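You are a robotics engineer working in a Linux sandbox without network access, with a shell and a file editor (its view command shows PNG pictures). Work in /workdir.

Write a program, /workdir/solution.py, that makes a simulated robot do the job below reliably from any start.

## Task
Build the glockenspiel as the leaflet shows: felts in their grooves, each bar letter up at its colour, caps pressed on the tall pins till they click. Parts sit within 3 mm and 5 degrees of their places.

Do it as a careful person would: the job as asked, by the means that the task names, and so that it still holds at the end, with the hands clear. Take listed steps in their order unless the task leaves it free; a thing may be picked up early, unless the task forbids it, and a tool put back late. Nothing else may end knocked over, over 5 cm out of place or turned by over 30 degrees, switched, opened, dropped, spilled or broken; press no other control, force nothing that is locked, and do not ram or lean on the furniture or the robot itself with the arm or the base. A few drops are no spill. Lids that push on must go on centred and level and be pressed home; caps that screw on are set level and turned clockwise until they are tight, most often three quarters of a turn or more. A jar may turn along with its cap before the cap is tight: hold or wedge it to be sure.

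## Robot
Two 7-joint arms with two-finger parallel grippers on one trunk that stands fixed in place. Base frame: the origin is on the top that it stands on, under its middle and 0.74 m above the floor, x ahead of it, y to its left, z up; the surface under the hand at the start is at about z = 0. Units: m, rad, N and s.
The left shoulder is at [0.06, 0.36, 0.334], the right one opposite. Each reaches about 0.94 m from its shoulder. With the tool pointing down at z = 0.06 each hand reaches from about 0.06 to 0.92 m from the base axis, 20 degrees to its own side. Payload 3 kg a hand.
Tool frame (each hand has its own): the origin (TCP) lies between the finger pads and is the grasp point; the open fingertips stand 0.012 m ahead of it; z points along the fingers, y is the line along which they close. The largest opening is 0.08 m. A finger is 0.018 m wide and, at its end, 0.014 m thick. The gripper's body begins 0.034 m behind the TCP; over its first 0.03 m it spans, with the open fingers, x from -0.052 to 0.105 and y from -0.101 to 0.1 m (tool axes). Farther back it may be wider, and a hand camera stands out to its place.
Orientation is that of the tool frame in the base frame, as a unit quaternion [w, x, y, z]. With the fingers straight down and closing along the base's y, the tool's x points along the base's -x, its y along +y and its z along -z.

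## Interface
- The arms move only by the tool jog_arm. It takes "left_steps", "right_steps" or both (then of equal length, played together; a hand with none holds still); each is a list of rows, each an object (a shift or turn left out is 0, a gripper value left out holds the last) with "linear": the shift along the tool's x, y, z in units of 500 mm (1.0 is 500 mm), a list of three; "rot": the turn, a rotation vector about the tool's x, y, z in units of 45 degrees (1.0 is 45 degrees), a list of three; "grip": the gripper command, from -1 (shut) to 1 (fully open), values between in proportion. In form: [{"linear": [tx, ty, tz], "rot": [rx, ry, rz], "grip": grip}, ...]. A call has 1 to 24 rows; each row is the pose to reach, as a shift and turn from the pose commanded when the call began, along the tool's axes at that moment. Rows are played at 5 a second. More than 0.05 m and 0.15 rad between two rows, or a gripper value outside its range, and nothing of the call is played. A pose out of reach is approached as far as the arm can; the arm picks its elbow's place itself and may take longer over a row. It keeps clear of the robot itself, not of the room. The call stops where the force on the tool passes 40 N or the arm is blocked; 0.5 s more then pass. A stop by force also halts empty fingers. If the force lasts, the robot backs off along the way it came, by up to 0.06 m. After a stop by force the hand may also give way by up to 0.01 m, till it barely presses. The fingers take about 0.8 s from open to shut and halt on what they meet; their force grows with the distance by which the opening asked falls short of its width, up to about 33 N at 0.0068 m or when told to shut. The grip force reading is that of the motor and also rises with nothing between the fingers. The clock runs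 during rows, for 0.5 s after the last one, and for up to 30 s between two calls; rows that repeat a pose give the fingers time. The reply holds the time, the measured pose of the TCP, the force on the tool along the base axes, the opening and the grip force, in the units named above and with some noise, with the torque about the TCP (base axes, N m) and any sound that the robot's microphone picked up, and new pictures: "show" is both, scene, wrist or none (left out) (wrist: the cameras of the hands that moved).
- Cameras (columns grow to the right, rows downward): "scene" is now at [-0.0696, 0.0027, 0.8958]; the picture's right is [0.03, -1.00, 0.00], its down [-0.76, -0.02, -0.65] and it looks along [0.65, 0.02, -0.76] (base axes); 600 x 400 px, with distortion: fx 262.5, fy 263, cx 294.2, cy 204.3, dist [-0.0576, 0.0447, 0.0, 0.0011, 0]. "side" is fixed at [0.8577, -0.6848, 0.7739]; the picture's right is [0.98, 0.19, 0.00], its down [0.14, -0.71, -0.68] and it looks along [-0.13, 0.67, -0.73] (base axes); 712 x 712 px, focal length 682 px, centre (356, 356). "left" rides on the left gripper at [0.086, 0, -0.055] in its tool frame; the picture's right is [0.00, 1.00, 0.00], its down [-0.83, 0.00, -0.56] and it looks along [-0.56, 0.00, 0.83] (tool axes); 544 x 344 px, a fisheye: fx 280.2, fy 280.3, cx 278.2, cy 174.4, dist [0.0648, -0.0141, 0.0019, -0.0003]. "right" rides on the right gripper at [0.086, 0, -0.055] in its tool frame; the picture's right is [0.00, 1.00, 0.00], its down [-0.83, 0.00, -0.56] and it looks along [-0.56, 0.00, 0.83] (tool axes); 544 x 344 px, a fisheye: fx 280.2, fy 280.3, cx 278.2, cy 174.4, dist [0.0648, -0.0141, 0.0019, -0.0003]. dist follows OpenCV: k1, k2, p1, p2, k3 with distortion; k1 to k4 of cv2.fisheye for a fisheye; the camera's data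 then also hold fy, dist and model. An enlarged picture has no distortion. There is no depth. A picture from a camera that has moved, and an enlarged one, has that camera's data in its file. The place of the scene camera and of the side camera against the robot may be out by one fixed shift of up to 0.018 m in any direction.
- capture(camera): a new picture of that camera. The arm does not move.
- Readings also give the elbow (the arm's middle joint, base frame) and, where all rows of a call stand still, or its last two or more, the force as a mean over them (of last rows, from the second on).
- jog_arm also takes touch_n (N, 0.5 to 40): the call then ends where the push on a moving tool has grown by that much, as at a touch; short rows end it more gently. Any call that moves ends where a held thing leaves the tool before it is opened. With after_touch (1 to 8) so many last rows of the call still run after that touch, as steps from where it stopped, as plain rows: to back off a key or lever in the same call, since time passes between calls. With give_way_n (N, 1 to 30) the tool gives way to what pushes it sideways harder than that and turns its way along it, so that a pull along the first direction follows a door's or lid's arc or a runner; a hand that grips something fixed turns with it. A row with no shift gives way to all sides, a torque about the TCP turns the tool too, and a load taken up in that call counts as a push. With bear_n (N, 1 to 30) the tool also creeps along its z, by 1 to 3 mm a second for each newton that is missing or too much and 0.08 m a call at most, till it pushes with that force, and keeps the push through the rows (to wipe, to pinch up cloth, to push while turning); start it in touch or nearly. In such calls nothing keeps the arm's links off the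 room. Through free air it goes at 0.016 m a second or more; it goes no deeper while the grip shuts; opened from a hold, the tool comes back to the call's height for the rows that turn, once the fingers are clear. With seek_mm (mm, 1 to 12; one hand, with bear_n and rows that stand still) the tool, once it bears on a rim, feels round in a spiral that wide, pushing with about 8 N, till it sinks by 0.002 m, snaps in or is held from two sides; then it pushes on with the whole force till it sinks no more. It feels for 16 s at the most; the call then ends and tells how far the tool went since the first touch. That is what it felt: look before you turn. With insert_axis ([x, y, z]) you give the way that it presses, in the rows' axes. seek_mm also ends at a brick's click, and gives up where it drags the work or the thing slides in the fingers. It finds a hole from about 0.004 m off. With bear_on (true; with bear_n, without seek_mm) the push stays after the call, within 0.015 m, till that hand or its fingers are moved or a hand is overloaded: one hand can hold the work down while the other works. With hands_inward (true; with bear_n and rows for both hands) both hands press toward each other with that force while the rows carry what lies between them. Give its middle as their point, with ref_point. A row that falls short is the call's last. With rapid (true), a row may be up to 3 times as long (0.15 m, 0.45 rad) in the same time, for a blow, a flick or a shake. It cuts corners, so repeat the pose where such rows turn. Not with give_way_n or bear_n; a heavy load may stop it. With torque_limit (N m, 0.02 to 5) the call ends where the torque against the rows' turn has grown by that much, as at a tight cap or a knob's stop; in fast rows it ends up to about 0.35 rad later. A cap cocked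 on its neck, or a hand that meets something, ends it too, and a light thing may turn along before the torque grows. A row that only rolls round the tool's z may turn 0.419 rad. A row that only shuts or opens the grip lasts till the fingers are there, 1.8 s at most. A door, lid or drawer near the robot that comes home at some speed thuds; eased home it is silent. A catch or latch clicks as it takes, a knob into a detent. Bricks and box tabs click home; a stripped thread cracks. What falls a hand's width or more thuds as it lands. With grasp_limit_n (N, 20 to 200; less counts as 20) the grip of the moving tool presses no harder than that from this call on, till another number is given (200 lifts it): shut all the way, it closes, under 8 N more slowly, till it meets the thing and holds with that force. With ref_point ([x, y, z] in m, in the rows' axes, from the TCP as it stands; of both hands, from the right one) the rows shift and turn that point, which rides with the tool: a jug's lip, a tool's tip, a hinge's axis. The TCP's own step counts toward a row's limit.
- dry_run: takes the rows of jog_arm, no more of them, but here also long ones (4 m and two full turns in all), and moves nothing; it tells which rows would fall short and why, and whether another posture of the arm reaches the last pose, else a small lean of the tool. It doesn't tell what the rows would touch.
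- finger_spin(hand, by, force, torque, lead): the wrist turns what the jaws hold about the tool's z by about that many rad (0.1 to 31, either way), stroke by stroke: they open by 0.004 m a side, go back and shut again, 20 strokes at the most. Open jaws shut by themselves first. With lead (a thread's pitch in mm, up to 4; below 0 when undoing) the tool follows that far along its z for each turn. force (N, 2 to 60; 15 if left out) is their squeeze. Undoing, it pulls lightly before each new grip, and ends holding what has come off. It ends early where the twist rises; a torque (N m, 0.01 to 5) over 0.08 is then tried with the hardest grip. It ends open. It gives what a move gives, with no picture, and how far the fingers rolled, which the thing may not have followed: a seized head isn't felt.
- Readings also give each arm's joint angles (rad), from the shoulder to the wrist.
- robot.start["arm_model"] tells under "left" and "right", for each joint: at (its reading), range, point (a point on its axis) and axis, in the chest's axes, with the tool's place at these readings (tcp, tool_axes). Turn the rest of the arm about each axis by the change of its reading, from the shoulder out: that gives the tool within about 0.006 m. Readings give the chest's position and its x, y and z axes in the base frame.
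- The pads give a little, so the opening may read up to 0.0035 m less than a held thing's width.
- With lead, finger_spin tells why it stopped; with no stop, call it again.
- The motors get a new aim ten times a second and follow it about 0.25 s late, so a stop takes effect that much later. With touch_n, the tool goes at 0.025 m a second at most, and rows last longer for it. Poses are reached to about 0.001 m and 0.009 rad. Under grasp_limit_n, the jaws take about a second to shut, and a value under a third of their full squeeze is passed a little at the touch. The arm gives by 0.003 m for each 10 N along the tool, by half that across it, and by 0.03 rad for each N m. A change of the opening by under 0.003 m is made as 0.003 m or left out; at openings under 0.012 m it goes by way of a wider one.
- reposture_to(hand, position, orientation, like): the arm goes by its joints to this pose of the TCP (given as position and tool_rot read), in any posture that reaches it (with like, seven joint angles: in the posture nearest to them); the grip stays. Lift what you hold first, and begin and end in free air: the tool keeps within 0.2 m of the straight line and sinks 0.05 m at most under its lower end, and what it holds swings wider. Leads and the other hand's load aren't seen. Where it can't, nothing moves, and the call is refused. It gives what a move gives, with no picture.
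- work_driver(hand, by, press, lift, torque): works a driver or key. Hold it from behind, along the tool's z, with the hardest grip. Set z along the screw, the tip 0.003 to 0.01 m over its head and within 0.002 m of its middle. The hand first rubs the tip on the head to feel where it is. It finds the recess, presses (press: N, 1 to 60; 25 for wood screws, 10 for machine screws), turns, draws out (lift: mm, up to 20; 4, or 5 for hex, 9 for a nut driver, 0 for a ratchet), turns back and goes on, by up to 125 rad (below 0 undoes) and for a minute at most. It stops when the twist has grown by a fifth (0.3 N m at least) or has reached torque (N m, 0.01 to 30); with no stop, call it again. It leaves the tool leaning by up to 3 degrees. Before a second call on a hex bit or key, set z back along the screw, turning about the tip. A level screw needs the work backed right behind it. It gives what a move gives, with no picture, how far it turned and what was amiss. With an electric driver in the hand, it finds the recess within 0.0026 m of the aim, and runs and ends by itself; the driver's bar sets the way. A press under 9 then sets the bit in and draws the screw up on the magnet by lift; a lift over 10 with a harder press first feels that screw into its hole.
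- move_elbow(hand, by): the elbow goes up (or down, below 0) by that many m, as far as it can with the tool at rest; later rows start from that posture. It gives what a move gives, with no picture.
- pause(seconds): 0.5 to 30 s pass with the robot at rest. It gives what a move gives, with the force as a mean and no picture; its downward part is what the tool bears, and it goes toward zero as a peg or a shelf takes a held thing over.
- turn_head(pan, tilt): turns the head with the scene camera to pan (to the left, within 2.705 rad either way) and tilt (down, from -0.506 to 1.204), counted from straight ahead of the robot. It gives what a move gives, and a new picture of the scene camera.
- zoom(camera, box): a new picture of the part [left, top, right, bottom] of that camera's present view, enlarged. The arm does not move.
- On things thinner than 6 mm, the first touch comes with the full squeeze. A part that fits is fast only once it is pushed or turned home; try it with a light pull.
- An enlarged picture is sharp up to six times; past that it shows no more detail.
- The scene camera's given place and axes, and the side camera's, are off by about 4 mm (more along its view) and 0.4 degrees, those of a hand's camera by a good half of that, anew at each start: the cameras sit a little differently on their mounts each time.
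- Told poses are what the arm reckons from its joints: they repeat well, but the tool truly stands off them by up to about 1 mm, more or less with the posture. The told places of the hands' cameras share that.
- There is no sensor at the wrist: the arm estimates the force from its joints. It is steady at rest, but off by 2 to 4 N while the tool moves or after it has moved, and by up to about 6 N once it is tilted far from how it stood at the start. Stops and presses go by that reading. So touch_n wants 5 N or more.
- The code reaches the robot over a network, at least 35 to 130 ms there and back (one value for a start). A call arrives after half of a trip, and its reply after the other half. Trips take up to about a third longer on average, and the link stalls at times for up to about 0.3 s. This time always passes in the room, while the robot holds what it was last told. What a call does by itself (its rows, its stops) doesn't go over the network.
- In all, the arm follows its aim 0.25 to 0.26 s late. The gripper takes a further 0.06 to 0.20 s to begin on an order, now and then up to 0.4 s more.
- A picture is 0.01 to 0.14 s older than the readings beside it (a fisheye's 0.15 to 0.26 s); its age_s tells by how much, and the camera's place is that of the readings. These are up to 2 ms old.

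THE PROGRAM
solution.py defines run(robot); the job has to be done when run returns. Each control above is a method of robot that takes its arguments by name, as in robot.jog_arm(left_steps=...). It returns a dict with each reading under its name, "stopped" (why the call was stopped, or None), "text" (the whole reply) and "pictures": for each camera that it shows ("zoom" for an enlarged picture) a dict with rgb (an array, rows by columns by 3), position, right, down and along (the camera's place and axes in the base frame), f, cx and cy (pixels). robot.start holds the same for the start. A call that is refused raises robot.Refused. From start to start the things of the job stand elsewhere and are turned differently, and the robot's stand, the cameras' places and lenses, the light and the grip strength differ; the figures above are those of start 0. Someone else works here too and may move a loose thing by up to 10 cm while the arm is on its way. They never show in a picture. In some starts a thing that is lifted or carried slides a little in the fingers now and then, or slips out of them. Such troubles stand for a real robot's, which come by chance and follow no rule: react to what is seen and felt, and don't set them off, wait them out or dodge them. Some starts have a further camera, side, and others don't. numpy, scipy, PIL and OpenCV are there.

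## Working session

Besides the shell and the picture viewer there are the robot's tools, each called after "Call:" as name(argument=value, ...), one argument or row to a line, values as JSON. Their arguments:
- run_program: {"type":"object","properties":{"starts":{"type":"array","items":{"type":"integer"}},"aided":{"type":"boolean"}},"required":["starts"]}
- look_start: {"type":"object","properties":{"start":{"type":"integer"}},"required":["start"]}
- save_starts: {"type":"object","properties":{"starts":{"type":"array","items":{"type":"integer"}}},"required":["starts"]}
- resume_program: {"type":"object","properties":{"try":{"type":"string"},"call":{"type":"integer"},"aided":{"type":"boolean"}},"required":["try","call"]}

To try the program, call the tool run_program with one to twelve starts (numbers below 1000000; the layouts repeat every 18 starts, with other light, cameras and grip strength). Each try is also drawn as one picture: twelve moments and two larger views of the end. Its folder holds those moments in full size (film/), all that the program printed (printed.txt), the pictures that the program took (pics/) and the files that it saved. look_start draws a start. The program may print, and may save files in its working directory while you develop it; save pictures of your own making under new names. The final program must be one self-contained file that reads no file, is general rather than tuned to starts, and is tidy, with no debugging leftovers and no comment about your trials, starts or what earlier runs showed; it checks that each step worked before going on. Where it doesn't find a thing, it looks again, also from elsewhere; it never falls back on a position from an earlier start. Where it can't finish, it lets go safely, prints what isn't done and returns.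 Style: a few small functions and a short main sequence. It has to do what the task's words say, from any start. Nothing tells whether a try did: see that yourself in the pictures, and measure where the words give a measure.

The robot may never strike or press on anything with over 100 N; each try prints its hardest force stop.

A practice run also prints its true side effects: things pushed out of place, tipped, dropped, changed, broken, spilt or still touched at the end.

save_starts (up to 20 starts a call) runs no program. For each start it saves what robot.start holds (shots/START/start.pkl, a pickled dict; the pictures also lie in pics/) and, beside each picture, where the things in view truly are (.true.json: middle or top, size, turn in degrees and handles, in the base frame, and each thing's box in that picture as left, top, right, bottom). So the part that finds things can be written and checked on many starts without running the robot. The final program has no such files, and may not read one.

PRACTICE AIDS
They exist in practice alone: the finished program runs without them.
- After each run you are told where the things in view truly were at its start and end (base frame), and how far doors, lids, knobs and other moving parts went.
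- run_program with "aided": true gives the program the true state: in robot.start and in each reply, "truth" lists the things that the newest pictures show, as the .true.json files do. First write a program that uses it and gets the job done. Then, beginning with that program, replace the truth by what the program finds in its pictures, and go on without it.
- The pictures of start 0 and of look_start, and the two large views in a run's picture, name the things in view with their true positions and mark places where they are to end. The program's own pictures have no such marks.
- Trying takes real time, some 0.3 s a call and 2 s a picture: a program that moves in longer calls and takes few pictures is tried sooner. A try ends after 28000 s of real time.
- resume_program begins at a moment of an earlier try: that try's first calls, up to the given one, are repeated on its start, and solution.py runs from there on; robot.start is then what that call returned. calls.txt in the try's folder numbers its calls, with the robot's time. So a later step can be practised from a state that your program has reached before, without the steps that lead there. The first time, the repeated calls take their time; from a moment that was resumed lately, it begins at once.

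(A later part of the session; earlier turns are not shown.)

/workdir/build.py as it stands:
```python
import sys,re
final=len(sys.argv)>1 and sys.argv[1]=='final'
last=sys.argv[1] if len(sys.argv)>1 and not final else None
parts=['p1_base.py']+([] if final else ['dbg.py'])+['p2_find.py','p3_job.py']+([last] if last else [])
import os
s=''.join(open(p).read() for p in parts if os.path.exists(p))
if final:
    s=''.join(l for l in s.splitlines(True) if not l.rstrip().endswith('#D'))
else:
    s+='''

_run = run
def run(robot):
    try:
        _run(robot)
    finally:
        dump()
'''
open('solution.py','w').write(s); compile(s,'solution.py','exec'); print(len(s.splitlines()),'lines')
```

```bash
cd /workdir && python3 build.py
```

```text
1382 lines
```

Call:
run_program(
  starts=[54,57,60,61,62,63,64,65,66,67,69,70],
)

```text
start 54: the program ran to its end; ended at 1198 s after 606 calls; force stops 0; side effects: none; picture: runs/020_start54/film.png
truly, at the start (base frame, m): felt strip middle [0.722, 0.01, 0.019], turned 90.0 degrees; felt strip middle [0.769, 0.01, 0.019], turned 90.0 degrees; low c chime bar middle [0.63, -0.28, 0.024], turned -180.0 degrees; d chime bar middle [0.52, -0.28, 0.024], turned -180.0 degrees; e chime bar middle [0.685, -0.28, 0.024], turned 180.0 degrees; f chime bar middle [0.575, -0.28, 0.024], turned -180.0 degrees; g chime bar middle [0.63, 0.3, 0.024], turned -180.0 degrees; a chime bar middle [0.52, 0.3, 0.024], turned -180.0 degrees; b chime bar middle [0.685, 0.3, 0.024], turned -180.0 degrees; high c chime bar middle [0.575, 0.3, 0.024], turned -180.0 degrees; pin cap middle [0.775, -0.194, 0.019], turned 129.0 degrees; pin cap middle [0.81, -0.222, 0.007], turned 117.0 degrees; pin cap middle [0.795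, -0.354, 0.019], turned 130.0 degrees; pin cap middle [0.707, -0.4, 0.007], turned -4.0 degrees; pin cap middle [0.758, 0.21, 0.021], turned -90.0 degrees; pin cap middle [0.826, 0.244, 0.007], turned 110.0 degrees
truly, at the end (base frame, m): felt strip middle [0.565, 0.01, 0.045], turned 87.0 degrees; felt strip middle [0.623, 0.01, 0.045], turned 93.0 degrees; low c chime bar middle [0.594, -0.115, 0.055], turned 90.0 degrees; d chime bar middle [0.594, -0.079, 0.055], turned 90.0 degrees; e chime bar middle [0.595, -0.043, 0.055], turned 90.0 degrees; f chime bar middle [0.595, -0.007, 0.055], turned 89.0 degrees; g chime bar middle [0.594, 0.029, 0.055], turned 90.0 degrees; a chime bar middle [0.594, 0.065, 0.055], turned 90.0 degrees; b chime bar middle [0.595, 0.101, 0.055], turned 90.0 degrees; high c chime bar middle [0.595, 0.136, 0.055], turned 90.0 degrees; pin cap middle [0.555, 0.029, 0.071], turned 152.0 degrees; pin cap middle [0.55, -0.043, 0.071], turned -171.0 degrees; pin cap middle [0.553, -0.007, 0.071], turned -121.0 degrees; pin cap middle [0.548, -0.079, 0.071], turned -116.0 degrees; pin cap middle [0.561, 0.137, 0.071], turned -118.0 degrees; pin cap middle [0.546, -0.115, 0.071], turned -101.0 degrees

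start 57: the program ran to its end; ended at 55 s after 24 calls; force stops 0; side effects: none; picture: runs/020_start57/film.png
truly, at the start (base frame, m): felt strip middle [0.722, 0.01, 0.019], turned 90.0 degrees; felt strip middle [0.769, 0.01, 0.019], turned 90.0 degrees; low c chime bar middle [0.63, -0.28, 0.024], turned 180.0 degrees; d chime bar middle [0.52, -0.28, 0.024], turned 180.0 degrees; e chime bar middle [0.685, -0.28, 0.024], turned 180.0 degrees; f chime bar middle [0.575, -0.28, 0.024], turned 180.0 degrees; g chime bar middle [0.63, 0.3, 0.024], turned 180.0 degrees; a chime bar middle [0.52, 0.3, 0.024], turned 180.0 degrees; b chime bar middle [0.685, 0.3, 0.024], turned 180.0 degrees; high c chime bar middle [0.575, 0.3, 0.024], turned 180.0 degrees; pin cap middle [0.758, -0.19, 0.021], turned -90.0 degrees; pin cap middle [0.73, -0.219, 0.019], turned -29.0 degrees; pin cap middle [0.787, -0.31, 0.019], turned 158.0 degrees; pin cap middle [0.786, -0.415, 0.007], turned -14.0 degrees; pin cap middle [0.816, 0.236, 0.007], turned -25.0 degrees; pin cap middle [0.816, 0.284, 0.007], turned 40.0 degrees
truly, at the end (base frame, m): felt strip middle [0.722, 0.01, 0.019], turned 90.0 degrees; felt strip middle [0.769, 0.01, 0.019], turned 90.0 degrees; low c chime bar middle [0.63, -0.28, 0.024], turned 180.0 degrees; d chime bar middle [0.52, -0.28, 0.024], turned 180.0 degrees; e chime bar middle [0.685, -0.28, 0.024], turned 180.0 degrees; f chime bar middle [0.575, -0.28, 0.024], turned 180.0 degrees; g chime bar middle [0.63, 0.3, 0.024], turned 180.0 degrees; a chime bar middle [0.52, 0.3, 0.024], turned 180.0 degrees; b chime bar middle [0.685, 0.3, 0.024], turned 180.0 degrees; high c chime bar middle [0.575, 0.3,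 0.024], turned 180.0 degrees; pin cap middle [0.758, -0.19, 0.021], turned -90.0 degrees; pin cap middle [0.73, -0.219, 0.019], turned -29.0 degrees; pin cap middle [0.787, -0.31, 0.019], turned 158.0 degrees; pin cap middle [0.786, -0.415, 0.007], turned -14.0 degrees; pin cap middle [0.816, 0.236, 0.007], turned -25.0 degrees; pin cap middle [0.816, 0.284, 0.007], turned 40.0 degrees
Stopped: the frame was not found. Not done: the near felt, the far felt, bar low C, bar D, bar E, bar F, bar G, bar A, bar B, bar high C, the cap of high C, the cap of B, the cap of A, the cap of G, the cap of F, the cap of E, the cap of D, the cap of low C.

start 60: the program ran to its end; ended at 1134 s after 575 calls; force stops 0; side effects: none; picture: runs/020_start60/film.png
truly, at the start (base frame, m): felt strip middle [0.722, 0.01, 0.019], turned 90.0 degrees; felt strip middle [0.769, 0.01, 0.019], turned 90.0 degrees; low c chime bar middle [0.63, -0.28, 0.024], turned 180.0 degrees; d chime bar middle [0.52, -0.28, 0.024], turned 180.0 degrees; e chime bar middle [0.685, -0.28, 0.024], turned 180.0 degrees; f chime bar middle [0.575, -0.28, 0.024], turned 180.0 degrees; g chime bar middle [0.63, 0.3, 0.024], turned 180.0 degrees; a chime bar middle [0.52, 0.3, 0.024], turned 180.0 degrees; b chime bar middle [0.685, 0.3, 0.024], turned 180.0 degrees; high c chime bar middle [0.575, 0.3, 0.024], turned 180.0 degrees; pin cap middle [0.743, -0.216, 0.019], turned -173.0 degrees; pin cap middle [0.731, -0.258, 0.019], turned 34.0 degrees; pin cap middle [0.786, -0.342, 0.019], turned -79.0 degrees; pin cap middle [0.816, -0.361, 0.007], turned -111.0 degrees; pin cap middle [0.786, 0.211, 0.019], turned 129.0 degrees; pin cap middle [0.799, 0.245, 0.019],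 turned 160.0 degrees
truly, at the end (base frame, m): felt strip middle [0.566, 0.009, 0.045], turned 87.0 degrees; felt strip middle [0.623, 0.01, 0.045], turned 93.0 degrees; low c chime bar middle [0.594, -0.117, 0.055], turned 90.0 degrees; d chime bar middle [0.595, -0.08, 0.055], turned 90.0 degrees; e chime bar middle [0.594, -0.045, 0.055], turned 90.0 degrees; f chime bar middle [0.595, -0.009, 0.055], turned 90.0 degrees; g chime bar middle [0.595, 0.028, 0.055], turned 90.0 degrees; a chime bar middle [0.595, 0.064, 0.055], turned 90.0 degrees; b chime bar middle [0.595, 0.1, 0.055], turned 90.0 degrees; high c chime bar middle [0.594, 0.135, 0.055], turned 90.0 degrees; pin cap middle [0.546, -0.117, 0.071], turned 153.0 degrees; pin cap middle [0.548, -0.081, 0.071], turned -176.0 degrees; pin cap middle [0.55, -0.045, 0.071], turned -123.0 degrees; pin cap middle [0.552, -0.009, 0.071], turned -164.0 degrees; pin cap middle [0.556, 0.063, 0.071], turned 59.0 degrees; pin cap middle [0.558, 0.099, 0.071], turned 63.0 degrees

start 61: the program ran to its end; ended at 1193 s after 610 calls; force stops 0; side effects: none; picture: runs/020_start61/film.png
truly, at the start (base frame, m): felt strip middle [0.722, 0.01, 0.019], turned 90.0 degrees; felt strip middle [0.769, 0.01, 0.019], turned 90.0 degrees; low c chime bar middle [0.63, -0.28, 0.024], turned 180.0 degrees; d chime bar middle [0.52, -0.28, 0.024], turned 180.0 degrees; e chime bar middle [0.685, -0.28, 0.024], turned 180.0 degrees; f chime bar middle [0.575, -0.28, 0.024], turned 180.0 degrees; g chime bar middle [0.63, 0.3, 0.024], turned 180.0 degrees; a chime bar middle [0.52, 0.3, 0.024], turned 180.0 degrees; b chime bar middle [0.685, 0.3, 0.024], turned 180.0 degrees; high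 c chime bar middle [0.575, 0.3, 0.024], turned 180.0 degrees; pin cap middle [0.796, -0.182, 0.019], turned 172.0 degrees; pin cap middle [0.782, -0.256, 0.019], turned -165.0 degrees; pin cap middle [0.731, -0.292, 0.019], turned 177.0 degrees; pin cap middle [0.734, -0.403, 0.007], turned 102.0 degrees; pin cap middle [0.788, 0.23, 0.019], turned 36.0 degrees; pin cap middle [0.79, 0.275, 0.019], turned -26.0 degrees
truly, at the end (base frame, m): felt strip middle [0.565, 0.01, 0.045], turned 87.0 degrees; felt strip middle [0.624, 0.009, 0.045], turned 93.0 degrees; low c chime bar middle [0.594, -0.117, 0.055], turned 90.0 degrees; d chime bar middle [0.595, -0.081, 0.055], turned 90.0 degrees; e chime bar middle [0.595, -0.045, 0.055], turned 90.0 degrees; f chime bar middle [0.595, -0.009, 0.055], turned 90.0 degrees; g chime bar middle [0.594, 0.027, 0.055], turned 90.0 degrees; a chime bar middle [0.594, 0.063, 0.055], turned 90.0 degrees; b chime bar middle [0.595, 0.1, 0.055], turned 90.0 degrees; high c chime bar middle [0.594, 0.135, 0.055], turned 90.0 degrees; pin cap middle [0.55, -0.045, 0.071], turned -117.0 degrees; pin cap middle [0.552, -0.009, 0.071], turned -123.0 degrees; pin cap middle [0.546, -0.117, 0.071], turned -149.0 degrees; pin cap middle [0.548, -0.081, 0.071], turned 148.0 degrees; pin cap middle [0.554, 0.027, 0.071], turned 63.0 degrees; pin cap middle [0.56, 0.135, 0.071], turned 132.0 degrees

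start 62: the program ran to its end; ended at 1090 s after 555 calls; force stops 0; side effects: none; picture: runs/020_start62/film.png
truly, at the start (base frame, m): felt strip middle [0.722, 0.01, 0.019], turned 90.0 degrees; felt strip middle [0.769, 0.01, 0.019], turned 90.0 degrees; low c chime bar middle [0.63, -0.28, 0.024], turned 180.0 degrees; d chime bar middle [0.52, -0.28, 0.024], turned 180.0 degrees; e chime bar middle [0.685, -0.28, 0.024], turned 180.0 degrees; f chime bar middle [0.575, -0.28, 0.024], turned 180.0 degrees; g chime bar middle [0.63, 0.3, 0.024], turned 180.0 degrees; a chime bar middle [0.52, 0.3, 0.024], turned 180.0 degrees; b chime bar middle [0.685, 0.3, 0.024], turned 180.0 degrees; high c chime bar middle [0.575, 0.3, 0.024], turned 180.0 degrees; pin cap middle [0.758, -0.19, 0.021], turned -90.0 degrees; pin cap middle [0.799, -0.247, 0.019], turned -128.0 degrees; pin cap middle [0.725, -0.319, 0.019], turned -126.0 degrees; pin cap middle [0.724, -0.407, 0.007], turned -137.0 degrees; pin cap middle [0.758, 0.21, 0.021], turned -90.0 degrees; pin cap middle [0.798, 0.252, 0.019], turned 124.0 degrees
truly, at the end (base frame, m): felt strip middle [0.566, 0.009, 0.045], turned 87.0 degrees; felt strip middle [0.623, 0.01, 0.045], turned 93.0 degrees; low c chime bar middle [0.595, -0.116, 0.055], turned 90.0 degrees; d chime bar middle [0.595, -0.08, 0.055], turned 90.0 degrees; e chime bar middle [0.595, -0.044, 0.055], turned 90.0 degrees; f chime bar middle [0.594, -0.007, 0.055], turned 90.0 degrees; g chime bar middle [0.595, 0.028, 0.055], turned 90.0 degrees; a chime bar middle [0.595, 0.064, 0.055], turned 90.0 degrees; b chime bar middle [0.595, 0.1, 0.055], turned 90.0 degrees; high c chime bar middle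 [0.595, 0.135, 0.055], turned 90.0 degrees; pin cap middle [0.553, -0.008, 0.071], turned -90.0 degrees; pin cap middle [0.549, -0.08, 0.071], turned -115.0 degrees; pin cap middle [0.546, -0.116, 0.071], turned -119.0 degrees; pin cap middle [0.551, -0.044, 0.071], turned -30.0 degrees; pin cap middle [0.561, 0.136, 0.071], turned -119.0 degrees; pin cap middle [0.557, 0.064, 0.071], turned 109.0 degrees
bar G: it has slipped out of the fingers; looking again

start 63: the program ran to its end; ended at 1103 s after 554 calls; force stops 0; side effects: none; picture: runs/020_start63/film.png
truly, at the start (base frame, m): felt strip middle [0.722, 0.01, 0.019], turned 90.0 degrees; felt strip middle [0.769, 0.01, 0.019], turned 90.0 degrees; low c chime bar middle [0.63, -0.28, 0.024], turned 180.0 degrees; d chime bar middle [0.52, -0.28, 0.024], turned 180.0 degrees; e chime bar middle [0.685, -0.28, 0.024], turned 180.0 degrees; f chime bar middle [0.575, -0.28, 0.024], turned 180.0 degrees; g chime bar middle [0.63, 0.3, 0.024], turned 180.0 degrees; a chime bar middle [0.52, 0.3, 0.024], turned 180.0 degrees; b chime bar middle [0.685, 0.3, 0.024], turned 180.0 degrees; high c chime bar middle [0.575, 0.3, 0.024], turned 180.0 degrees; pin cap middle [0.742, -0.239, 0.019], turned -71.0 degrees; pin cap middle [0.719, -0.274, 0.019], turned 122.0 degrees; pin cap middle [0.814, -0.362, 0.009], turned 19.0 degrees; pin cap middle [0.817, -0.401, 0.007], turned -134.0 degrees; pin cap middle [0.758, 0.21, 0.021], turned -90.0 degrees; pin cap middle [0.817, 0.239, 0.007], turned -99.0 degrees
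truly, at the end (base frame, m): felt strip middle [0.565, 0.01, 0.045], turned 87.0 degrees; felt strip middle [0.623, 0.01, 0.045], turned 93.0 degrees; low c chime bar middle [0.594, -0.116, 0.055], turned 90.0 degrees; d chime bar middle [0.594, -0.081, 0.055], turned 90.0 degrees; e chime bar middle [0.595, -0.044, 0.055], turned 90.0 degrees; f chime bar middle [0.595, -0.008, 0.055], turned 90.0 degrees; g chime bar middle [0.595, 0.028, 0.055], turned 90.0 degrees; a chime bar middle [0.595, 0.064, 0.055], turned 90.0 degrees; b chime bar middle [0.595, 0.101, 0.055], turned 90.0 degrees; high c chime bar middle [0.595, 0.136, 0.055], turned 89.0 degrees; pin cap middle [0.548, -0.08, 0.071], turned -154.0 degrees; pin cap middle [0.546, -0.116, 0.071], turned 157.0 degrees; pin cap middle [0.552, -0.008, 0.071], turned -117.0 degrees; pin cap middle [0.55, -0.044, 0.071], turned -157.0 degrees; pin cap middle [0.56, 0.136, 0.071], turned -106.0 degrees; pin cap middle [0.554, 0.028, 0.071], turned 121.0 degrees
bar E: the fingers met something on their way; looking again

start 64: the program ran to its end; ended at 1080 s after 554 calls; force stops 0; side effects: none; picture: runs/020_start64/film.png
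truly, at the start (base frame, m): felt strip middle [0.772, -0.04, 0.019], turned 90.0 degrees; felt strip middle [0.819, -0.04, 0.019], turned 90.0 degrees; low c chime bar middle [0.68, -0.33, 0.024], turned -180.0 degrees; d chime bar middle [0.57, -0.33, 0.024], turned -180.0 degrees; e chime bar middle [0.735, -0.33, 0.024], turned 180.0 degrees; f chime bar middle [0.625, -0.33, 0.024], turned -180.0 degrees; g chime bar middle [0.68, 0.25, 0.024], turned -180.0 degrees; a chime bar middle [0.57, 0.25, 0.024], turned -180.0 degrees; b chime bar middle [0.735, 0.25, 0.024], turned -180.0 degrees; high c chime bar middle [0.625, 0.25, 0.024], turned -180.0 degrees; pin cap middle [0.769, -0.259, 0.019], turned 166.0 degrees; pin cap middle [0.775, -0.316, 0.019], turned 164.0 degrees; pin cap middle [0.841, -0.35, 0.019], turned -99.0 degrees; pin cap middle [0.817, -0.419, 0.019], turned 147.0 degrees; pin cap middle [0.848, 0.178, 0.019], turned -98.0 degrees; pin cap middle [0.808, 0.21, 0.021], turned -90.0 degrees
truly, at the end (base frame, m): felt strip middle [0.616, -0.039, 0.045], turned 87.0 degrees; felt strip middle [0.673, -0.04, 0.045], turned 93.0 degrees; low c chime bar middle [0.644, -0.166, 0.055], turned 90.0 degrees; d chime bar middle [0.645, -0.129, 0.055], turned 90.0 degrees; e chime bar middle [0.645, -0.093, 0.055], turned 90.0 degrees; f chime bar middle [0.646, -0.058, 0.055], turned 90.0 degrees; g chime bar middle [0.644, -0.021, 0.055], turned 90.0 degrees; a chime bar middle [0.645, 0.015, 0.055], turned 90.0 degrees; b chime bar middle [0.646, 0.051, 0.055], turned 90.0 degrees; high c chime bar middle [0.645, 0.088, 0.055], turned 90.0 degrees; pin cap middle [0.601, -0.093, 0.071], turned -175.0 degrees; pin cap middle [0.599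, -0.129, 0.071], turned -168.0 degrees; pin cap middle [0.603, -0.057, 0.071], turned -177.0 degrees; pin cap middle [0.597, -0.165, 0.071], turned -172.0 degrees; pin cap middle [0.605, -0.021, 0.071], turned 168.0 degrees; pin cap middle [0.609, 0.051, 0.071], turned -90.0 degrees
the far felt: it does not lie in the fingers as it should; looking again
bar E: it has slipped out of the fingers; looking again

start 65: the program ran to its end; ended at 1292 s after 648 calls; force stops 0; side effects: none; picture: runs/020_start65/film.png
truly, at the start (base frame, m): felt strip middle [0.722, 0.06, 0.019], turned 90.0 degrees; felt strip middle [0.769, 0.06, 0.019], turned 90.0 degrees; low c chime bar middle [0.63, -0.23, 0.024], turned 180.0 degrees; d chime bar middle [0.52, -0.23, 0.024], turned 180.0 degrees; e chime bar middle [0.685, -0.23, 0.024], turned 180.0 degrees; f chime bar middle [0.575, -0.23, 0.024], turned 180.0 degrees; g chime bar middle [0.63, 0.35, 0.024], turned 180.0 degrees; a chime bar middle [0.52, 0.35, 0.024], turned 180.0 degrees; b chime bar middle [0.685, 0.35, 0.024], turned 180.0 degrees; high c chime bar middle [0.575, 0.35, 0.024], turned 180.0 degrees; pin cap middle [0.727, -0.162, 0.019], turned 174.0 degrees; pin cap middle [0.729, -0.204, 0.019], turned 97.0 degrees; pin cap middle [0.757, -0.298, 0.019], turned 72.0 degrees; pin cap middle [0.726, -0.398, 0.007], turned -98.0 degrees; pin cap middle [0.822, 0.284, 0.007], turned -53.0 degrees; pin cap middle [0.808, 0.307, 0.009], turned -24.0 degrees
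truly, at the end (base frame, m): felt strip middle [0.565, 0.06, 0.045], turned 87.0 degrees; felt strip middle [0.623, 0.06, 0.045], turned 93.0 degrees; low c chime bar middle [0.594, -0.067, 0.055], turned 90.0 degrees; d chime bar middle [0.595, -0.031, 0.055], turned 90.0 degrees; e chime bar middle [0.595, 0.005, 0.055], turned 90.0 degrees; f chime bar middle [0.594, 0.041, 0.055], turned 90.0 degrees; g chime bar middle [0.595, 0.076, 0.055], turned 90.0 degrees; a chime bar middle [0.595, 0.113, 0.055], turned 89.0 degrees; b chime bar middle [0.595, 0.149, 0.055], turned 90.0 degrees; high c chime bar middle [0.595, 0.185, 0.055], turned 90.0 degrees; pin cap middle [0.55, 0.005, 0.071], turned -158.0 degrees; pin cap middle [0.552, 0.041, 0.071], turned -179.0 degrees; pin cap middle [0.548, -0.031, 0.071], turned -173.0 degrees; pin cap middle [0.546, -0.067, 0.071], turned -65.0 degrees; pin cap middle [0.558, 0.149, 0.071], turned -117.0 degrees; pin cap middle [0.556, 0.113, 0.071], turned -24.0 degrees
the near felt: it has shifted in the fingers; looking again
the near felt: it has shifted in the fingers; looking again
the far felt: it does not lie in the fingers as it should; looking again
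the cap of B: the fingers met something on their way; looking again
the cap of F: the fingers met something on their way; looking again
the cap of E: the fingers met something on their way; looking again
the cap of D: the fingers met something on their way; looking again

start 66: the program ran to its end; ended at 1113 s after 581 calls; force stops 0; side effects: none; picture: runs/020_start66/film.png
truly, at the start (base frame, m): felt strip middle [0.722, 0.06, 0.019], turned 90.0 degrees; felt strip middle [0.773, 0.026, 0.019], turned 101.0 degrees; low c chime bar middle [0.63, -0.23, 0.024], turned 180.0 degrees; d chime bar middle [0.52, -0.23, 0.024], turned 180.0 degrees; e chime bar middle [0.685, -0.23, 0.024], turned 180.0 degrees; f chime bar middle [0.575, -0.23, 0.024], turned 180.0 degrees; g chime bar middle [0.63, 0.35, 0.024], turned 180.0 degrees; a chime bar middle [0.52, 0.35, 0.024], turned 180.0 degrees; b chime bar middle [0.685, 0.35, 0.024], turned 180.0 degrees; high c chime bar middle [0.575, 0.35, 0.024], turned 180.0 degrees; pin cap middle [0.758, -0.14, 0.021], turned -90.0 degrees; pin cap middle [0.793, -0.157, 0.019], turned 170.0 degrees; pin cap middle [0.798, -0.228, 0.019], turned -124.0 degrees; pin cap middle [0.795, -0.274, 0.019], turned -164.0 degrees; pin cap middle [0.814, 0.254, 0.007], turned -66.0 degrees; pin cap middle [0.816, 0.308, 0.007], turned -47.0 degrees
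truly, at the end (base frame, m): felt strip middle [0.565, 0.061, 0.045], turned 87.0 degrees; felt strip middle [0.622, 0.059, 0.045], turned 93.0 degrees; low c chime bar middle [0.595, -0.066, 0.055], turned 90.0 degrees; d chime bar middle [0.595, -0.03, 0.055], turned 90.0 degrees; e chime bar middle [0.595, 0.005, 0.055], turned 89.0 degrees; f chime bar middle [0.595, 0.042, 0.055], turned 89.0 degrees; g chime bar middle [0.595, 0.077, 0.055], turned 90.0 degrees; a chime bar middle [0.595, 0.114, 0.055], turned 90.0 degrees; b chime bar middle [0.595, 0.149, 0.055], turned 90.0 degrees; high c chime bar middle [0.594, 0.185, 0.055], turned 90.0 degrees; pin cap middle [0.552, 0.042, 0.071], turned -82.0 degrees; pin cap middle [0.548, -0.03, 0.071], turned 157.0 degrees; pin cap middle [0.55, 0.006, 0.071], turned -159.0 degrees; pin cap middle [0.546, -0.066, 0.071], turned 148.0 degrees; pin cap middle [0.558, 0.15, 0.071], turned 117.0 degrees; pin cap middle [0.56, 0.186, 0.071], turned 171.0 degrees
the cap of F: it has slipped out of the fingers; looking again
the cap of F: it has slipped out of the fingers; looking again
the cap of low C: it has slipped out of the fingers; looking again

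start 67: the program ran to its end; ended at 1170 s after 577 calls; force stops 0; side effects: none; picture: runs/020_start67/film.png
truly, at the start (base frame, m): felt strip middle [0.722, 0.01, 0.019], turned 90.0 degrees; felt strip middle [0.783, -0.002, 0.019], turned -95.0 degrees; low c chime bar middle [0.63, -0.28, 0.024], turned 180.0 degrees; d chime bar middle [0.52, -0.28, 0.024], turned 180.0 degrees; e chime bar middle [0.685, -0.28, 0.024], turned 180.0 degrees; f chime bar middle [0.575, -0.28, 0.024], turned 180.0 degrees; g chime bar middle [0.63, 0.3, 0.024], turned 180.0 degrees; a chime bar middle [0.52, 0.3, 0.024], turned 180.0 degrees; b chime bar middle [0.685, 0.3, 0.024], turned 180.0 degrees; high c chime bar middle [0.575, 0.3, 0.024], turned 180.0 degrees; pin cap middle [0.8, -0.194, 0.019], turned -177.0 degrees; pin cap middle [0.813, -0.265, 0.007], turned -129.0 degrees; pin cap middle [0.758, -0.29, 0.021], turned -90.0 degrees; pin cap middle [0.816, -0.371, 0.007], turned 7.0 degrees; pin cap middle [0.762, 0.229, 0.019], turned 162.0 degrees; pin cap middle [0.758, 0.26, 0.021], turned -90.0 degrees
truly, at the end (base frame, m): felt strip middle [0.566, 0.009, 0.045], turned 87.0 degrees; felt strip middle [0.623, 0.01, 0.045], turned -87.0 degrees; low c chime bar middle [0.594, -0.117, 0.055], turned 90.0 degrees; d chime bar middle [0.594, -0.08, 0.055], turned 89.0 degrees; e chime bar middle [0.595, -0.044, 0.055], turned 89.0 degrees; f chime bar middle [0.594, -0.009, 0.055], turned 90.0 degrees; g chime bar middle [0.594, 0.028, 0.055], turned 90.0 degrees; a chime bar middle [0.595, 0.063, 0.055], turned 90.0 degrees; b chime bar middle [0.595, 0.099, 0.055], turned 90.0 degrees; high c chime bar middle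 [0.595, 0.137, 0.055], turned 90.0 degrees; pin cap middle [0.548, -0.08, 0.071], turned -67.0 degrees; pin cap middle [0.546, -0.116, 0.071], turned 100.0 degrees; pin cap middle [0.55, -0.044, 0.071], turned -73.0 degrees; pin cap middle [0.552, -0.008, 0.071], turned 80.0 degrees; pin cap middle [0.56, 0.136, 0.071], turned 65.0 degrees; pin cap middle [0.558, 0.1, 0.071], turned -104.0 degrees
bar high C: it has slipped out of the fingers; looking again
bar high C: it has slipped out of the fingers; looking again

start 69: the program ran to its end; ended at 1152 s after 593 calls; force stops 0; side effects: none; picture: runs/020_start69/film.png
truly, at the start (base frame, m): felt strip middle [0.721, 0.032, 0.019], turned -97.0 degrees; felt strip middle [0.769, 0.01, 0.019], turned 90.0 degrees; low c chime bar middle [0.63, -0.28, 0.024], turned 180.0 degrees; d chime bar middle [0.52, -0.28, 0.024], turned 180.0 degrees; e chime bar middle [0.685, -0.28, 0.024], turned 180.0 degrees; f chime bar middle [0.575, -0.28, 0.024], turned 180.0 degrees; g chime bar middle [0.63, 0.3, 0.024], turned 180.0 degrees; a chime bar middle [0.52, 0.3, 0.024], turned 180.0 degrees; b chime bar middle [0.685, 0.3, 0.024], turned 180.0 degrees; high c chime bar middle [0.575, 0.3, 0.024], turned 180.0 degrees; pin cap middle [0.728, -0.201, 0.019], turned -128.0 degrees; pin cap middle [0.798, -0.24, 0.019], turned 175.0 degrees; pin cap middle [0.822, -0.333, 0.007], turned 39.0 degrees; pin cap middle [0.747, -0.371, 0.019], turned 167.0 degrees; pin cap middle [0.821, 0.204, 0.007], turned 65.0 degrees; pin cap middle [0.818, 0.243, 0.007], turned -76.0 degrees
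truly, at the end (base frame, m): felt strip middle [0.566, 0.009, 0.045], turned -93.0 degrees; felt strip middle [0.622, 0.009, 0.045], turned 93.0 degrees; low c chime bar middle [0.594, -0.116, 0.055], turned 90.0 degrees; d chime bar middle [0.594, -0.081, 0.055], turned 90.0 degrees; e chime bar middle [0.595, -0.044, 0.055], turned 90.0 degrees; f chime bar middle [0.594, -0.008, 0.055], turned 90.0 degrees; g chime bar middle [0.594, 0.027, 0.055], turned 90.0 degrees; a chime bar middle [0.594, 0.063, 0.055], turned 90.0 degrees; b chime bar middle [0.595, 0.099, 0.055], turned 90.0 degrees; high c chime bar middle [0.594, 0.135, 0.055], turned 90.0 degrees; pin cap middle [0.55, -0.044, 0.071], turned -121.0 degrees; pin cap middle [0.552, -0.008, 0.071], turned -121.0 degrees; pin cap middle [0.546, -0.116, 0.071], turned -29.0 degrees; pin cap middle [0.548, -0.08, 0.071], turned -120.0 degrees; pin cap middle [0.556, 0.064, 0.071], turned 100.0 degrees; pin cap middle [0.554, 0.028, 0.071], turned -64.0 degrees

start 70: the program ran to its end; ended at 1405 s after 713 calls; force stops 0; side effects: none; picture: runs/020_start70/film.png
truly, at the start (base frame, m): felt strip middle [0.722, 0.01, 0.019], turned 90.0 degrees; felt strip middle [0.788, 0.011, 0.019], turned -90.0 degrees; low c chime bar middle [0.63, -0.28, 0.024], turned 180.0 degrees; d chime bar middle [0.52, -0.28, 0.024], turned 180.0 degrees; e chime bar middle [0.685, -0.28, 0.024], turned 180.0 degrees; f chime bar middle [0.575, -0.28, 0.024], turned 180.0 degrees; g chime bar middle [0.63, 0.3, 0.024], turned 180.0 degrees; a chime bar middle [0.52, 0.3, 0.024], turned 180.0 degrees; b chime bar middle [0.685, 0.3, 0.024], turned 180.0 degrees; high c chime bar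 middle [0.575, 0.3, 0.024], turned 180.0 degrees; pin cap middle [0.729, -0.214, 0.019], turned -89.0 degrees; pin cap middle [0.724, -0.27, 0.019], turned 166.0 degrees; pin cap middle [0.737, -0.311, 0.019], turned 11.0 degrees; pin cap middle [0.762, -0.405, 0.007], turned 165.0 degrees; pin cap middle [0.818, 0.231, 0.007], turned 153.0 degrees; pin cap middle [0.785, 0.278, 0.019], turned 123.0 degrees
truly, at the end (base frame, m): felt strip middle [0.566, 0.01, 0.045], turned 87.0 degrees; felt strip middle [0.623, 0.009, 0.045], turned -87.0 degrees; low c chime bar middle [0.595, -0.117, 0.055], turned 90.0 degrees; d chime bar middle [0.595, -0.08, 0.055], turned 90.0 degrees; e chime bar middle [0.595, -0.045, 0.055], turned 89.0 degrees; f chime bar middle [0.595, -0.008, 0.055], turned 90.0 degrees; g chime bar middle [0.595, 0.028, 0.055], turned 90.0 degrees; a chime bar middle [0.595, 0.064, 0.055], turned 90.0 degrees; b chime bar middle [0.595, 0.1, 0.055], turned 90.0 degrees; high c chime bar middle [0.595, 0.136, 0.055], turned 90.0 degrees; pin cap middle [0.55, -0.045, 0.071], turned -153.0 degrees; pin cap middle [0.548, -0.081, 0.071], turned 154.0 degrees; pin cap middle [0.546, -0.117, 0.071], turned -176.0 degrees; pin cap middle [0.552, -0.009, 0.071], turned -154.0 degrees; pin cap middle [0.558, 0.099, 0.071], turned 62.0 degrees; pin cap middle [0.556, 0.063, 0.071], turned 64.0 degrees
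the near felt: the fingers shut to 0 mm; looking again
the near felt: it has shifted in the fingers; looking again
the near felt: it has shifted in the fingers; looking again
the far felt: it does not lie in the fingers as it should; looking again
bar E: the fingers met something on their way; looking again
the cap of high C: it has slipped out of the fingers; looking again
the cap of B: it has slipped out of the fingers; looking again
the cap of G: it has slipped out of the fingers; looking again
```

```bash
cd /workdir; grep -c leant runs/020*/trace.txt; for d in runs/020*; do echo $d $(grep -o 'hardest press[^/]*' $d/trace.txt | tail -1) snaps $(grep -c 'heard.*snap' $d/trace.txt) thuds $(grep -c 'thud' $d/trace.txt); done; python3 tr.py 20_57; cat show.py; grep -h "fit frame" runs/020*/trace.txt | awk '{print $NF}' | tr '\n' ' '
```

```text
runs/020_start54/trace.txt:0
runs/020_start57/trace.txt:0
runs/020_start60/trace.txt:0
runs/020_start61/trace.txt:0
runs/020_start62/trace.txt:0
runs/020_start63/trace.txt:0
runs/020_start64/trace.txt:0
runs/020_start65/trace.txt:0
runs/020_start66/trace.txt:0
runs/020_start67/trace.txt:0
runs/020_start69/trace.txt:0
runs/020_start70/trace.txt:0
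runs/020_start54 snaps 8 thuds 0
runs/020_start57 snaps 0 thuds 0
runs/020_start60 snaps 8 thuds 0
runs/020_start61 snaps 8 thuds 0
runs/020_start62 snaps 8 thuds 0
runs/020_start63 snaps 8 thuds 0
runs/020_start64 snaps 8 thuds 0
runs/020_start65 snaps 8 thuds 0
runs/020_start66 snaps 8 thuds 0
runs/020_start67 snaps 8 thuds 0
runs/020_start69 snaps 8 thuds 0
runs/020_start70 snaps 8 thuds 0
 fit frame [0] (598.1 5.7 38.0 | -0.02 0.00 0.00) 0.54
 fit frame [1, 2, 3, 4, 5] (596.7 9.1 38.8 | -0.12 0.00 0.00) 0.64
mount [0.94 -1.40 1.90 | 0.01 0.42 0.21]
 fit frame [6] (593.4 7.4 38.0 | 0.10 0.00 0.00) 0.42
 fit frame [7] (595.3 5.9 38.0 | 0.05 0.00 0.00) 0.47
 fit frame [8] (591.5 9.0 38.0 | -0.19 0.00 0.00) 0.41

# usage: show.py run cols scale n1 n2 ... (n with suffix r = raw, no overlay)
import sys,glob,pickle,os
from PIL import Image
exec(open('/workdir/p1_base.py').read()+open('/workdir/dbg.py').read()+open('/workdir/p2_find.py').read())
def load(run):
    r,_,st=str(run).partition('_')
    d=sorted(glob.glob(f'/workdir/runs/{int(r):03d}_*'+(f'start{st}' if st else '')))[0]
    L=pickle.load(open(d+'/log.pkl','rb'))
    fs=sorted((f for f in glob.glob(d+'/pics/*.png') if not os.path.basename(f).startswith('000_')),key=lambda f:int(os.path.basename(f).split('_')[0]))
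    assert len(fs)==len(L),(len(fs),len(L))
    def view(n):
        l=L[n]; pic=dict(l['pic'],rgb=np.array(Image.open(fs[n]).convert('RGB')))
        v=View(pic,l['mount'],l['opening'],l['frame']); v.rgb=pic['rgb']; v.info=l; v.number=10**6
        return v
    return L,view
def outline_of(name):
    return {'frame':frame_outline,'felt':felt_outline,'ffelt':fallen_felt_outline,'cap':cap_outline}.get(name) or bar_outline(int(name[-1]),name[0]=='f')
def draw(v,fits,sc,gamma=0.7,text=''):
    im=cv2.resize((255*(v.rgb/255)**gamma).astype(np.uint8),None,fx=sc,fy=sc,interpolation=cv2.INTER_AREA if sc<1 else cv2.INTER_CUBIC)
    for name,pose,score in fits:
        rows=outline_of(name)(place(inv(pose),v.camera[:3,3])); P=place(pose,rows[:,:3]); P=P[v.sees(P)]
        for u in (v.project(P)+0.5)*sc-0.5: cv2.circle(im,(int(u[0]*16),int(u[1]*16)),10,(0,255,0) if name!='frame' else (0,255,255),-1,cv2.LINE_AA,4)
        text+=f' {name}:{score:.2f}'
    cv2.putText(im,text,(2,14),0,0.45,(255,255,0),1)
    return im
def montage(ims,cols,out='/workdir/tmp/m1.png'):
    w=max(i.shape[1] for i in ims);h=max(i.shape[0] for i in ims)
    W=np.zeros((h*((len(ims)+cols-1)//cols),w*cols,3),np.uint8)
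    for k,i in enumerate(ims): W[k//cols*h:k//cols*h+i.shape[0],k%cols*w:k%cols*w+i.shape[1]]=i
    Image.fromarray(W).save(out)
if __name__=='__main__':
    L,view=load(sys.argv[1]); ims=[]
    for a in sys.argv[4:]:
        v=view(int(a.rstrip('r'))); ims.append(draw(v,[] if a.endswith('r') else v.info['fits'],float(sys.argv[3]),text=a))
    montage(ims,int(sys.argv[2]))
0.66 0.65 0.65 0.65 0.54 0.64 0.42 0.47 0.41 0.58 0.68 0.59 0.65 0.68 0.69 0.55 0.67 0.51 0.65 0.69 0.68 0.67 0.66 0.53 0.66 0.59 0.66 0.55 0.65 0.50 0.63 0.62 0.64 0.73 0.68 0.64 0.62 0.55 0.66 0.69 0.66 0.72 0.69 0.68 0.66 0.69 0.67 0.58 0.67 0.70 
```

```bash
cd /workdir && python3 show.py 20_57 2 1.2 0 6 7 8
```

```text
(no output)
```

View /workdir/tmp/m1.png

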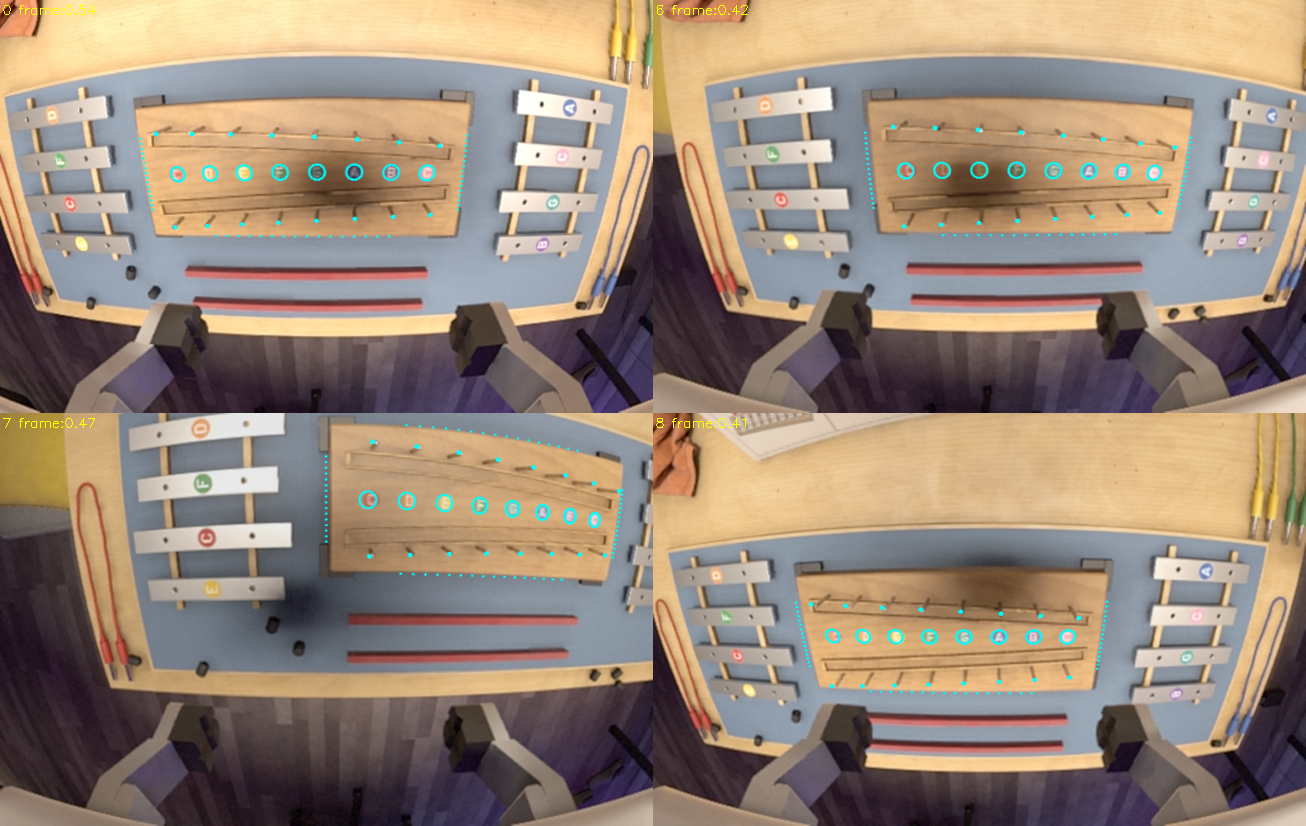

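```bash
cd /workdir && python3 tr.py 20_70 "near felt" "far felt" | cut -c1-200; echo; python3 tr.py 20_70 "bar E" | grep -v "fit bar[0-9] \[[0-9]*\].* 0\.[0-5].$" | cut -c1-220
```

```text
the near felt
 fit felt [12] (721.5 11.3 17.9 | 90.02 0.00 0.00) 0.94
 fit felt [12] (787.5 12.3 17.6 | 90.34 0.00 0.00) 0.96
 fit felt [13, 14] (721.8 11.2 16.9 | 90.06 -0.12 -0.00) 0.85
  plan (-1.6, '(721.8 -60.9 29.1 | 90.06 -0.12 0.00)', (0, -72, 0, 0.4, 6.6, 0.016))
MISSED the fingers shut to 0 mm
 fit felt [15] (787.3 12.1 17.6 | 90.30 0.00 0.00) 0.96
 fit felt [15] (754.3 -47.7 17.8 | 90.15 0.00 0.00) 0.96
 fit felt [16, 17] (754.8 -47.7 17.2 | 90.37 -0.12 -0.00) 0.87
  plan (-0.7, '(755.3 -119.7 29.0 | 90.37 -0.12 0.00)', (0, -72, 0, 0.0, 7.0, 0.007))
  held (72.0 0.0 -12.0 | -0.00 0.00 -0.00) w 0.0079 roll 0
 fit felt [18] (566.4 12.8 87.2 | 86.74 0.01 -0.26) 0.72
  in hand (72.0 0.1 -12.3 | 0.00 -0.29 -0.00)
  depth 3.215
 fit felt [19, 20] (567.0 9.6 45.4 | 86.87 0.93 0.00) 0.85
  plan (-1.6, '(563.1 -62.1 58.6 | 86.87 0.93 -0.00)', (0, -72, 0, 0.0, 7.0, 0.016))
  held (72.0 0.0 -12.0 | 0.00 0.00 0.00) w 0.0079 roll 0
 fit felt [21] (567.4 11.8 86.4 | 86.85 -0.57 -0.22) 0.69
  in hand (72.0 0.0 -12.3 | -0.01 -0.31 0.00)
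  depth 3.537
 fit felt [22] (720.5 12.1 18.0 | 89.98 0.00 0.00) 0.90
 fit felt [22] (787.3 12.4 17.6 | 90.20 0.00 0.00) 0.98
 fit felt [23, 24] (720.6 11.6 17.0 | 90.01 -0.10 -0.00) 0.83
  plan (-1.6, '(720.6 -60.4 29.1 | 90.01 -0.10 0.00)', (0, -72, 0, 0.2, 6.8, 0.016))
  held (72.0 0.0 -12.2 | -0.00 0.00 -0.00) w 0.0079 roll 0
MISSED it has shifted in the fingers
MISSED it has shifted in the fingers
 fit felt [25] (721.5 12.9 18.2 | 90.10 0.00 0.00) 0.87
 fit felt [25] (787.3 12.4 17.8 | 90.29 0.00 0.00) 0.95
 fit felt [26, 27] (721.2 12.7 17.1 | 89.90 -0.10 0.00) 0.88
  plan (-1.6, '(721.1 -59.3 29.1 | 89.90 -0.10 -0.00)', (0, -72, 0, 0.1, 6.9, 0.016))
  held (72.0 -0.0 -12.1 | -0.00 0.00 0.00) w 0.0079 roll 0
 fit felt [28] (567.2 12.0 87.2 | 86.61 -0.24 -0.05) 0.71
  in hand (72.0 -0.0 -12.5 | 0.01 -0.38 -0.00)
  depth -0.3283
 fit frame [29] (594.2 11.3 37.7 | 0.04 0.00 0.00) 0.70
  frame shift [-0.55 -0.02 0.00 | 0.00 0.00 0.04]
 fit felt [30, 31] (566.4 11.8 43.1 | 86.97 -0.11 -0.00) 0.82

the far felt
 fit felt [32] (566.8 12.0 43.5 | 87.05 0.00 0.00) 0.93
 fit felt [32] (566.8 11.8 43.4 | 87.05 0.00 0.00) 0.94
 fit felt [32] (787.7 12.3 17.6 | 90.39 0.00 0.00) 0.94
 fit felt [33, 34] (788.1 11.5 16.5 | 90.40 -0.07 -0.00) 0.84
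  plan (-1.58, '(787.5 -61.0 28.4 | 90.52 -2.30 -5.57)', (0, -72, 0, 0.0, 6.5, 0.016))
  held (71.9 0.1 -14.8 | 0.10 2.24 5.57) w 0.0079 roll 0
 fit felt [35] (623.5 11.0 87.4 | 93.04 -0.09 -0.18) 0.72
  in hand (71.9 0.1 -14.8 | -0.09 2.20 -0.01)
MISSED it does not lie in the fingers as it should
 fit felt [36] (720.1 11.8 18.0 | 90.05 0.00 0.00) 0.86
 fit felt [37, 38] (720.1 12.0 17.2 | 89.90 -0.10 0.00) 0.86
  plan (-1.6, '(720.0 -60.1 29.1 | 89.90 -0.10 -0.00)', (0, -72, 0, 0.0, 7.0, 0.016))
  held (72.0 0.0 -12.0 | -0.00 0.00 0.00) w 0.0079 roll 0
 fit felt [39] (623.9 11.9 86.6 | 93.09 -0.26 -0.26) 0.75
  in hand (72.0 0.0 -12.3 | -0.03 -0.35 0.00)
  depth 0.4021
 fit felt [40, 41] (623.1 10.5 42.8 | 93.42 -0.06 -0.00) 0.88


bar E
 fit bar3 [50] (575.7 -278.9 23.4 | 90.07 0.00 0.00) 0.74
 fit bar2 [50] (686.1 -278.9 22.7 | 89.83 0.00 0.00) 0.84
 fit bar2 [50] (594.3 -84.4 62.4 | -0.08 0.00 0.00) 0.66
 fit bar2 [50] (686.2 -278.9 22.6 | 89.80 0.00 0.00) 0.84
 fit bar2 [50] (686.2 -278.8 22.7 | 90.16 0.00 0.00) 0.79
 fit bar2 [51] (685.0 -278.6 23.2 | 90.02 -0.08 -0.03) 0.81
  plan (-1.6, '(685.0 -278.6 32.5 | 90.02 -0.08 0.00)', (0, 0, 0, 0.0, 5.7, 0.016))
   . 414.8 r (685.7 -278.2 38.3 | 89.84 0.08 -0.08) e[0.44 -0.66 5.79] w 0.0399 E [0.33, -0.35, 0.52] F [-1.0, 1.9, 0.4] {'touch_n': 7} !! stopped in row 9: TOUCH
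MISSED the fingers met something on their way
 fit bar3 [52] (575.1 -278.7 23.5 | 90.20 0.00 0.00) 0.73
 fit bar2 [52] (685.3 -278.9 23.2 | 90.01 0.00 0.00) 0.83
 fit bar2 [52] (595.4 -82.7 59.9 | 0.06 0.00 0.00) 0.69
 fit bar2 [52] (685.3 -278.9 23.1 | 90.00 0.00 0.00) 0.83
 fit bar2 [53] (685.1 -278.7 23.4 | 90.02 -0.02 -0.03) 0.83
  plan (-1.1, '(685.1 -298.7 32.7 | 90.02 -0.02 0.00)', (0, -20, 0, 0.0, 5.7, 0.016))
  held (20.0 -0.0 -9.3 | 0.00 0.00 -0.03) w 0.0231 roll 0
 fit bar2 [54] (593.7 -43.0 83.1 | 0.52 -0.63 -0.08) 0.74
  in hand (19.0 0.2 -9.1 | 0.19 -0.62 -0.09)
 fit bar2 [55] (594.8 -42.7 55.0 | -0.54 0.20 -0.32) 0.79
```

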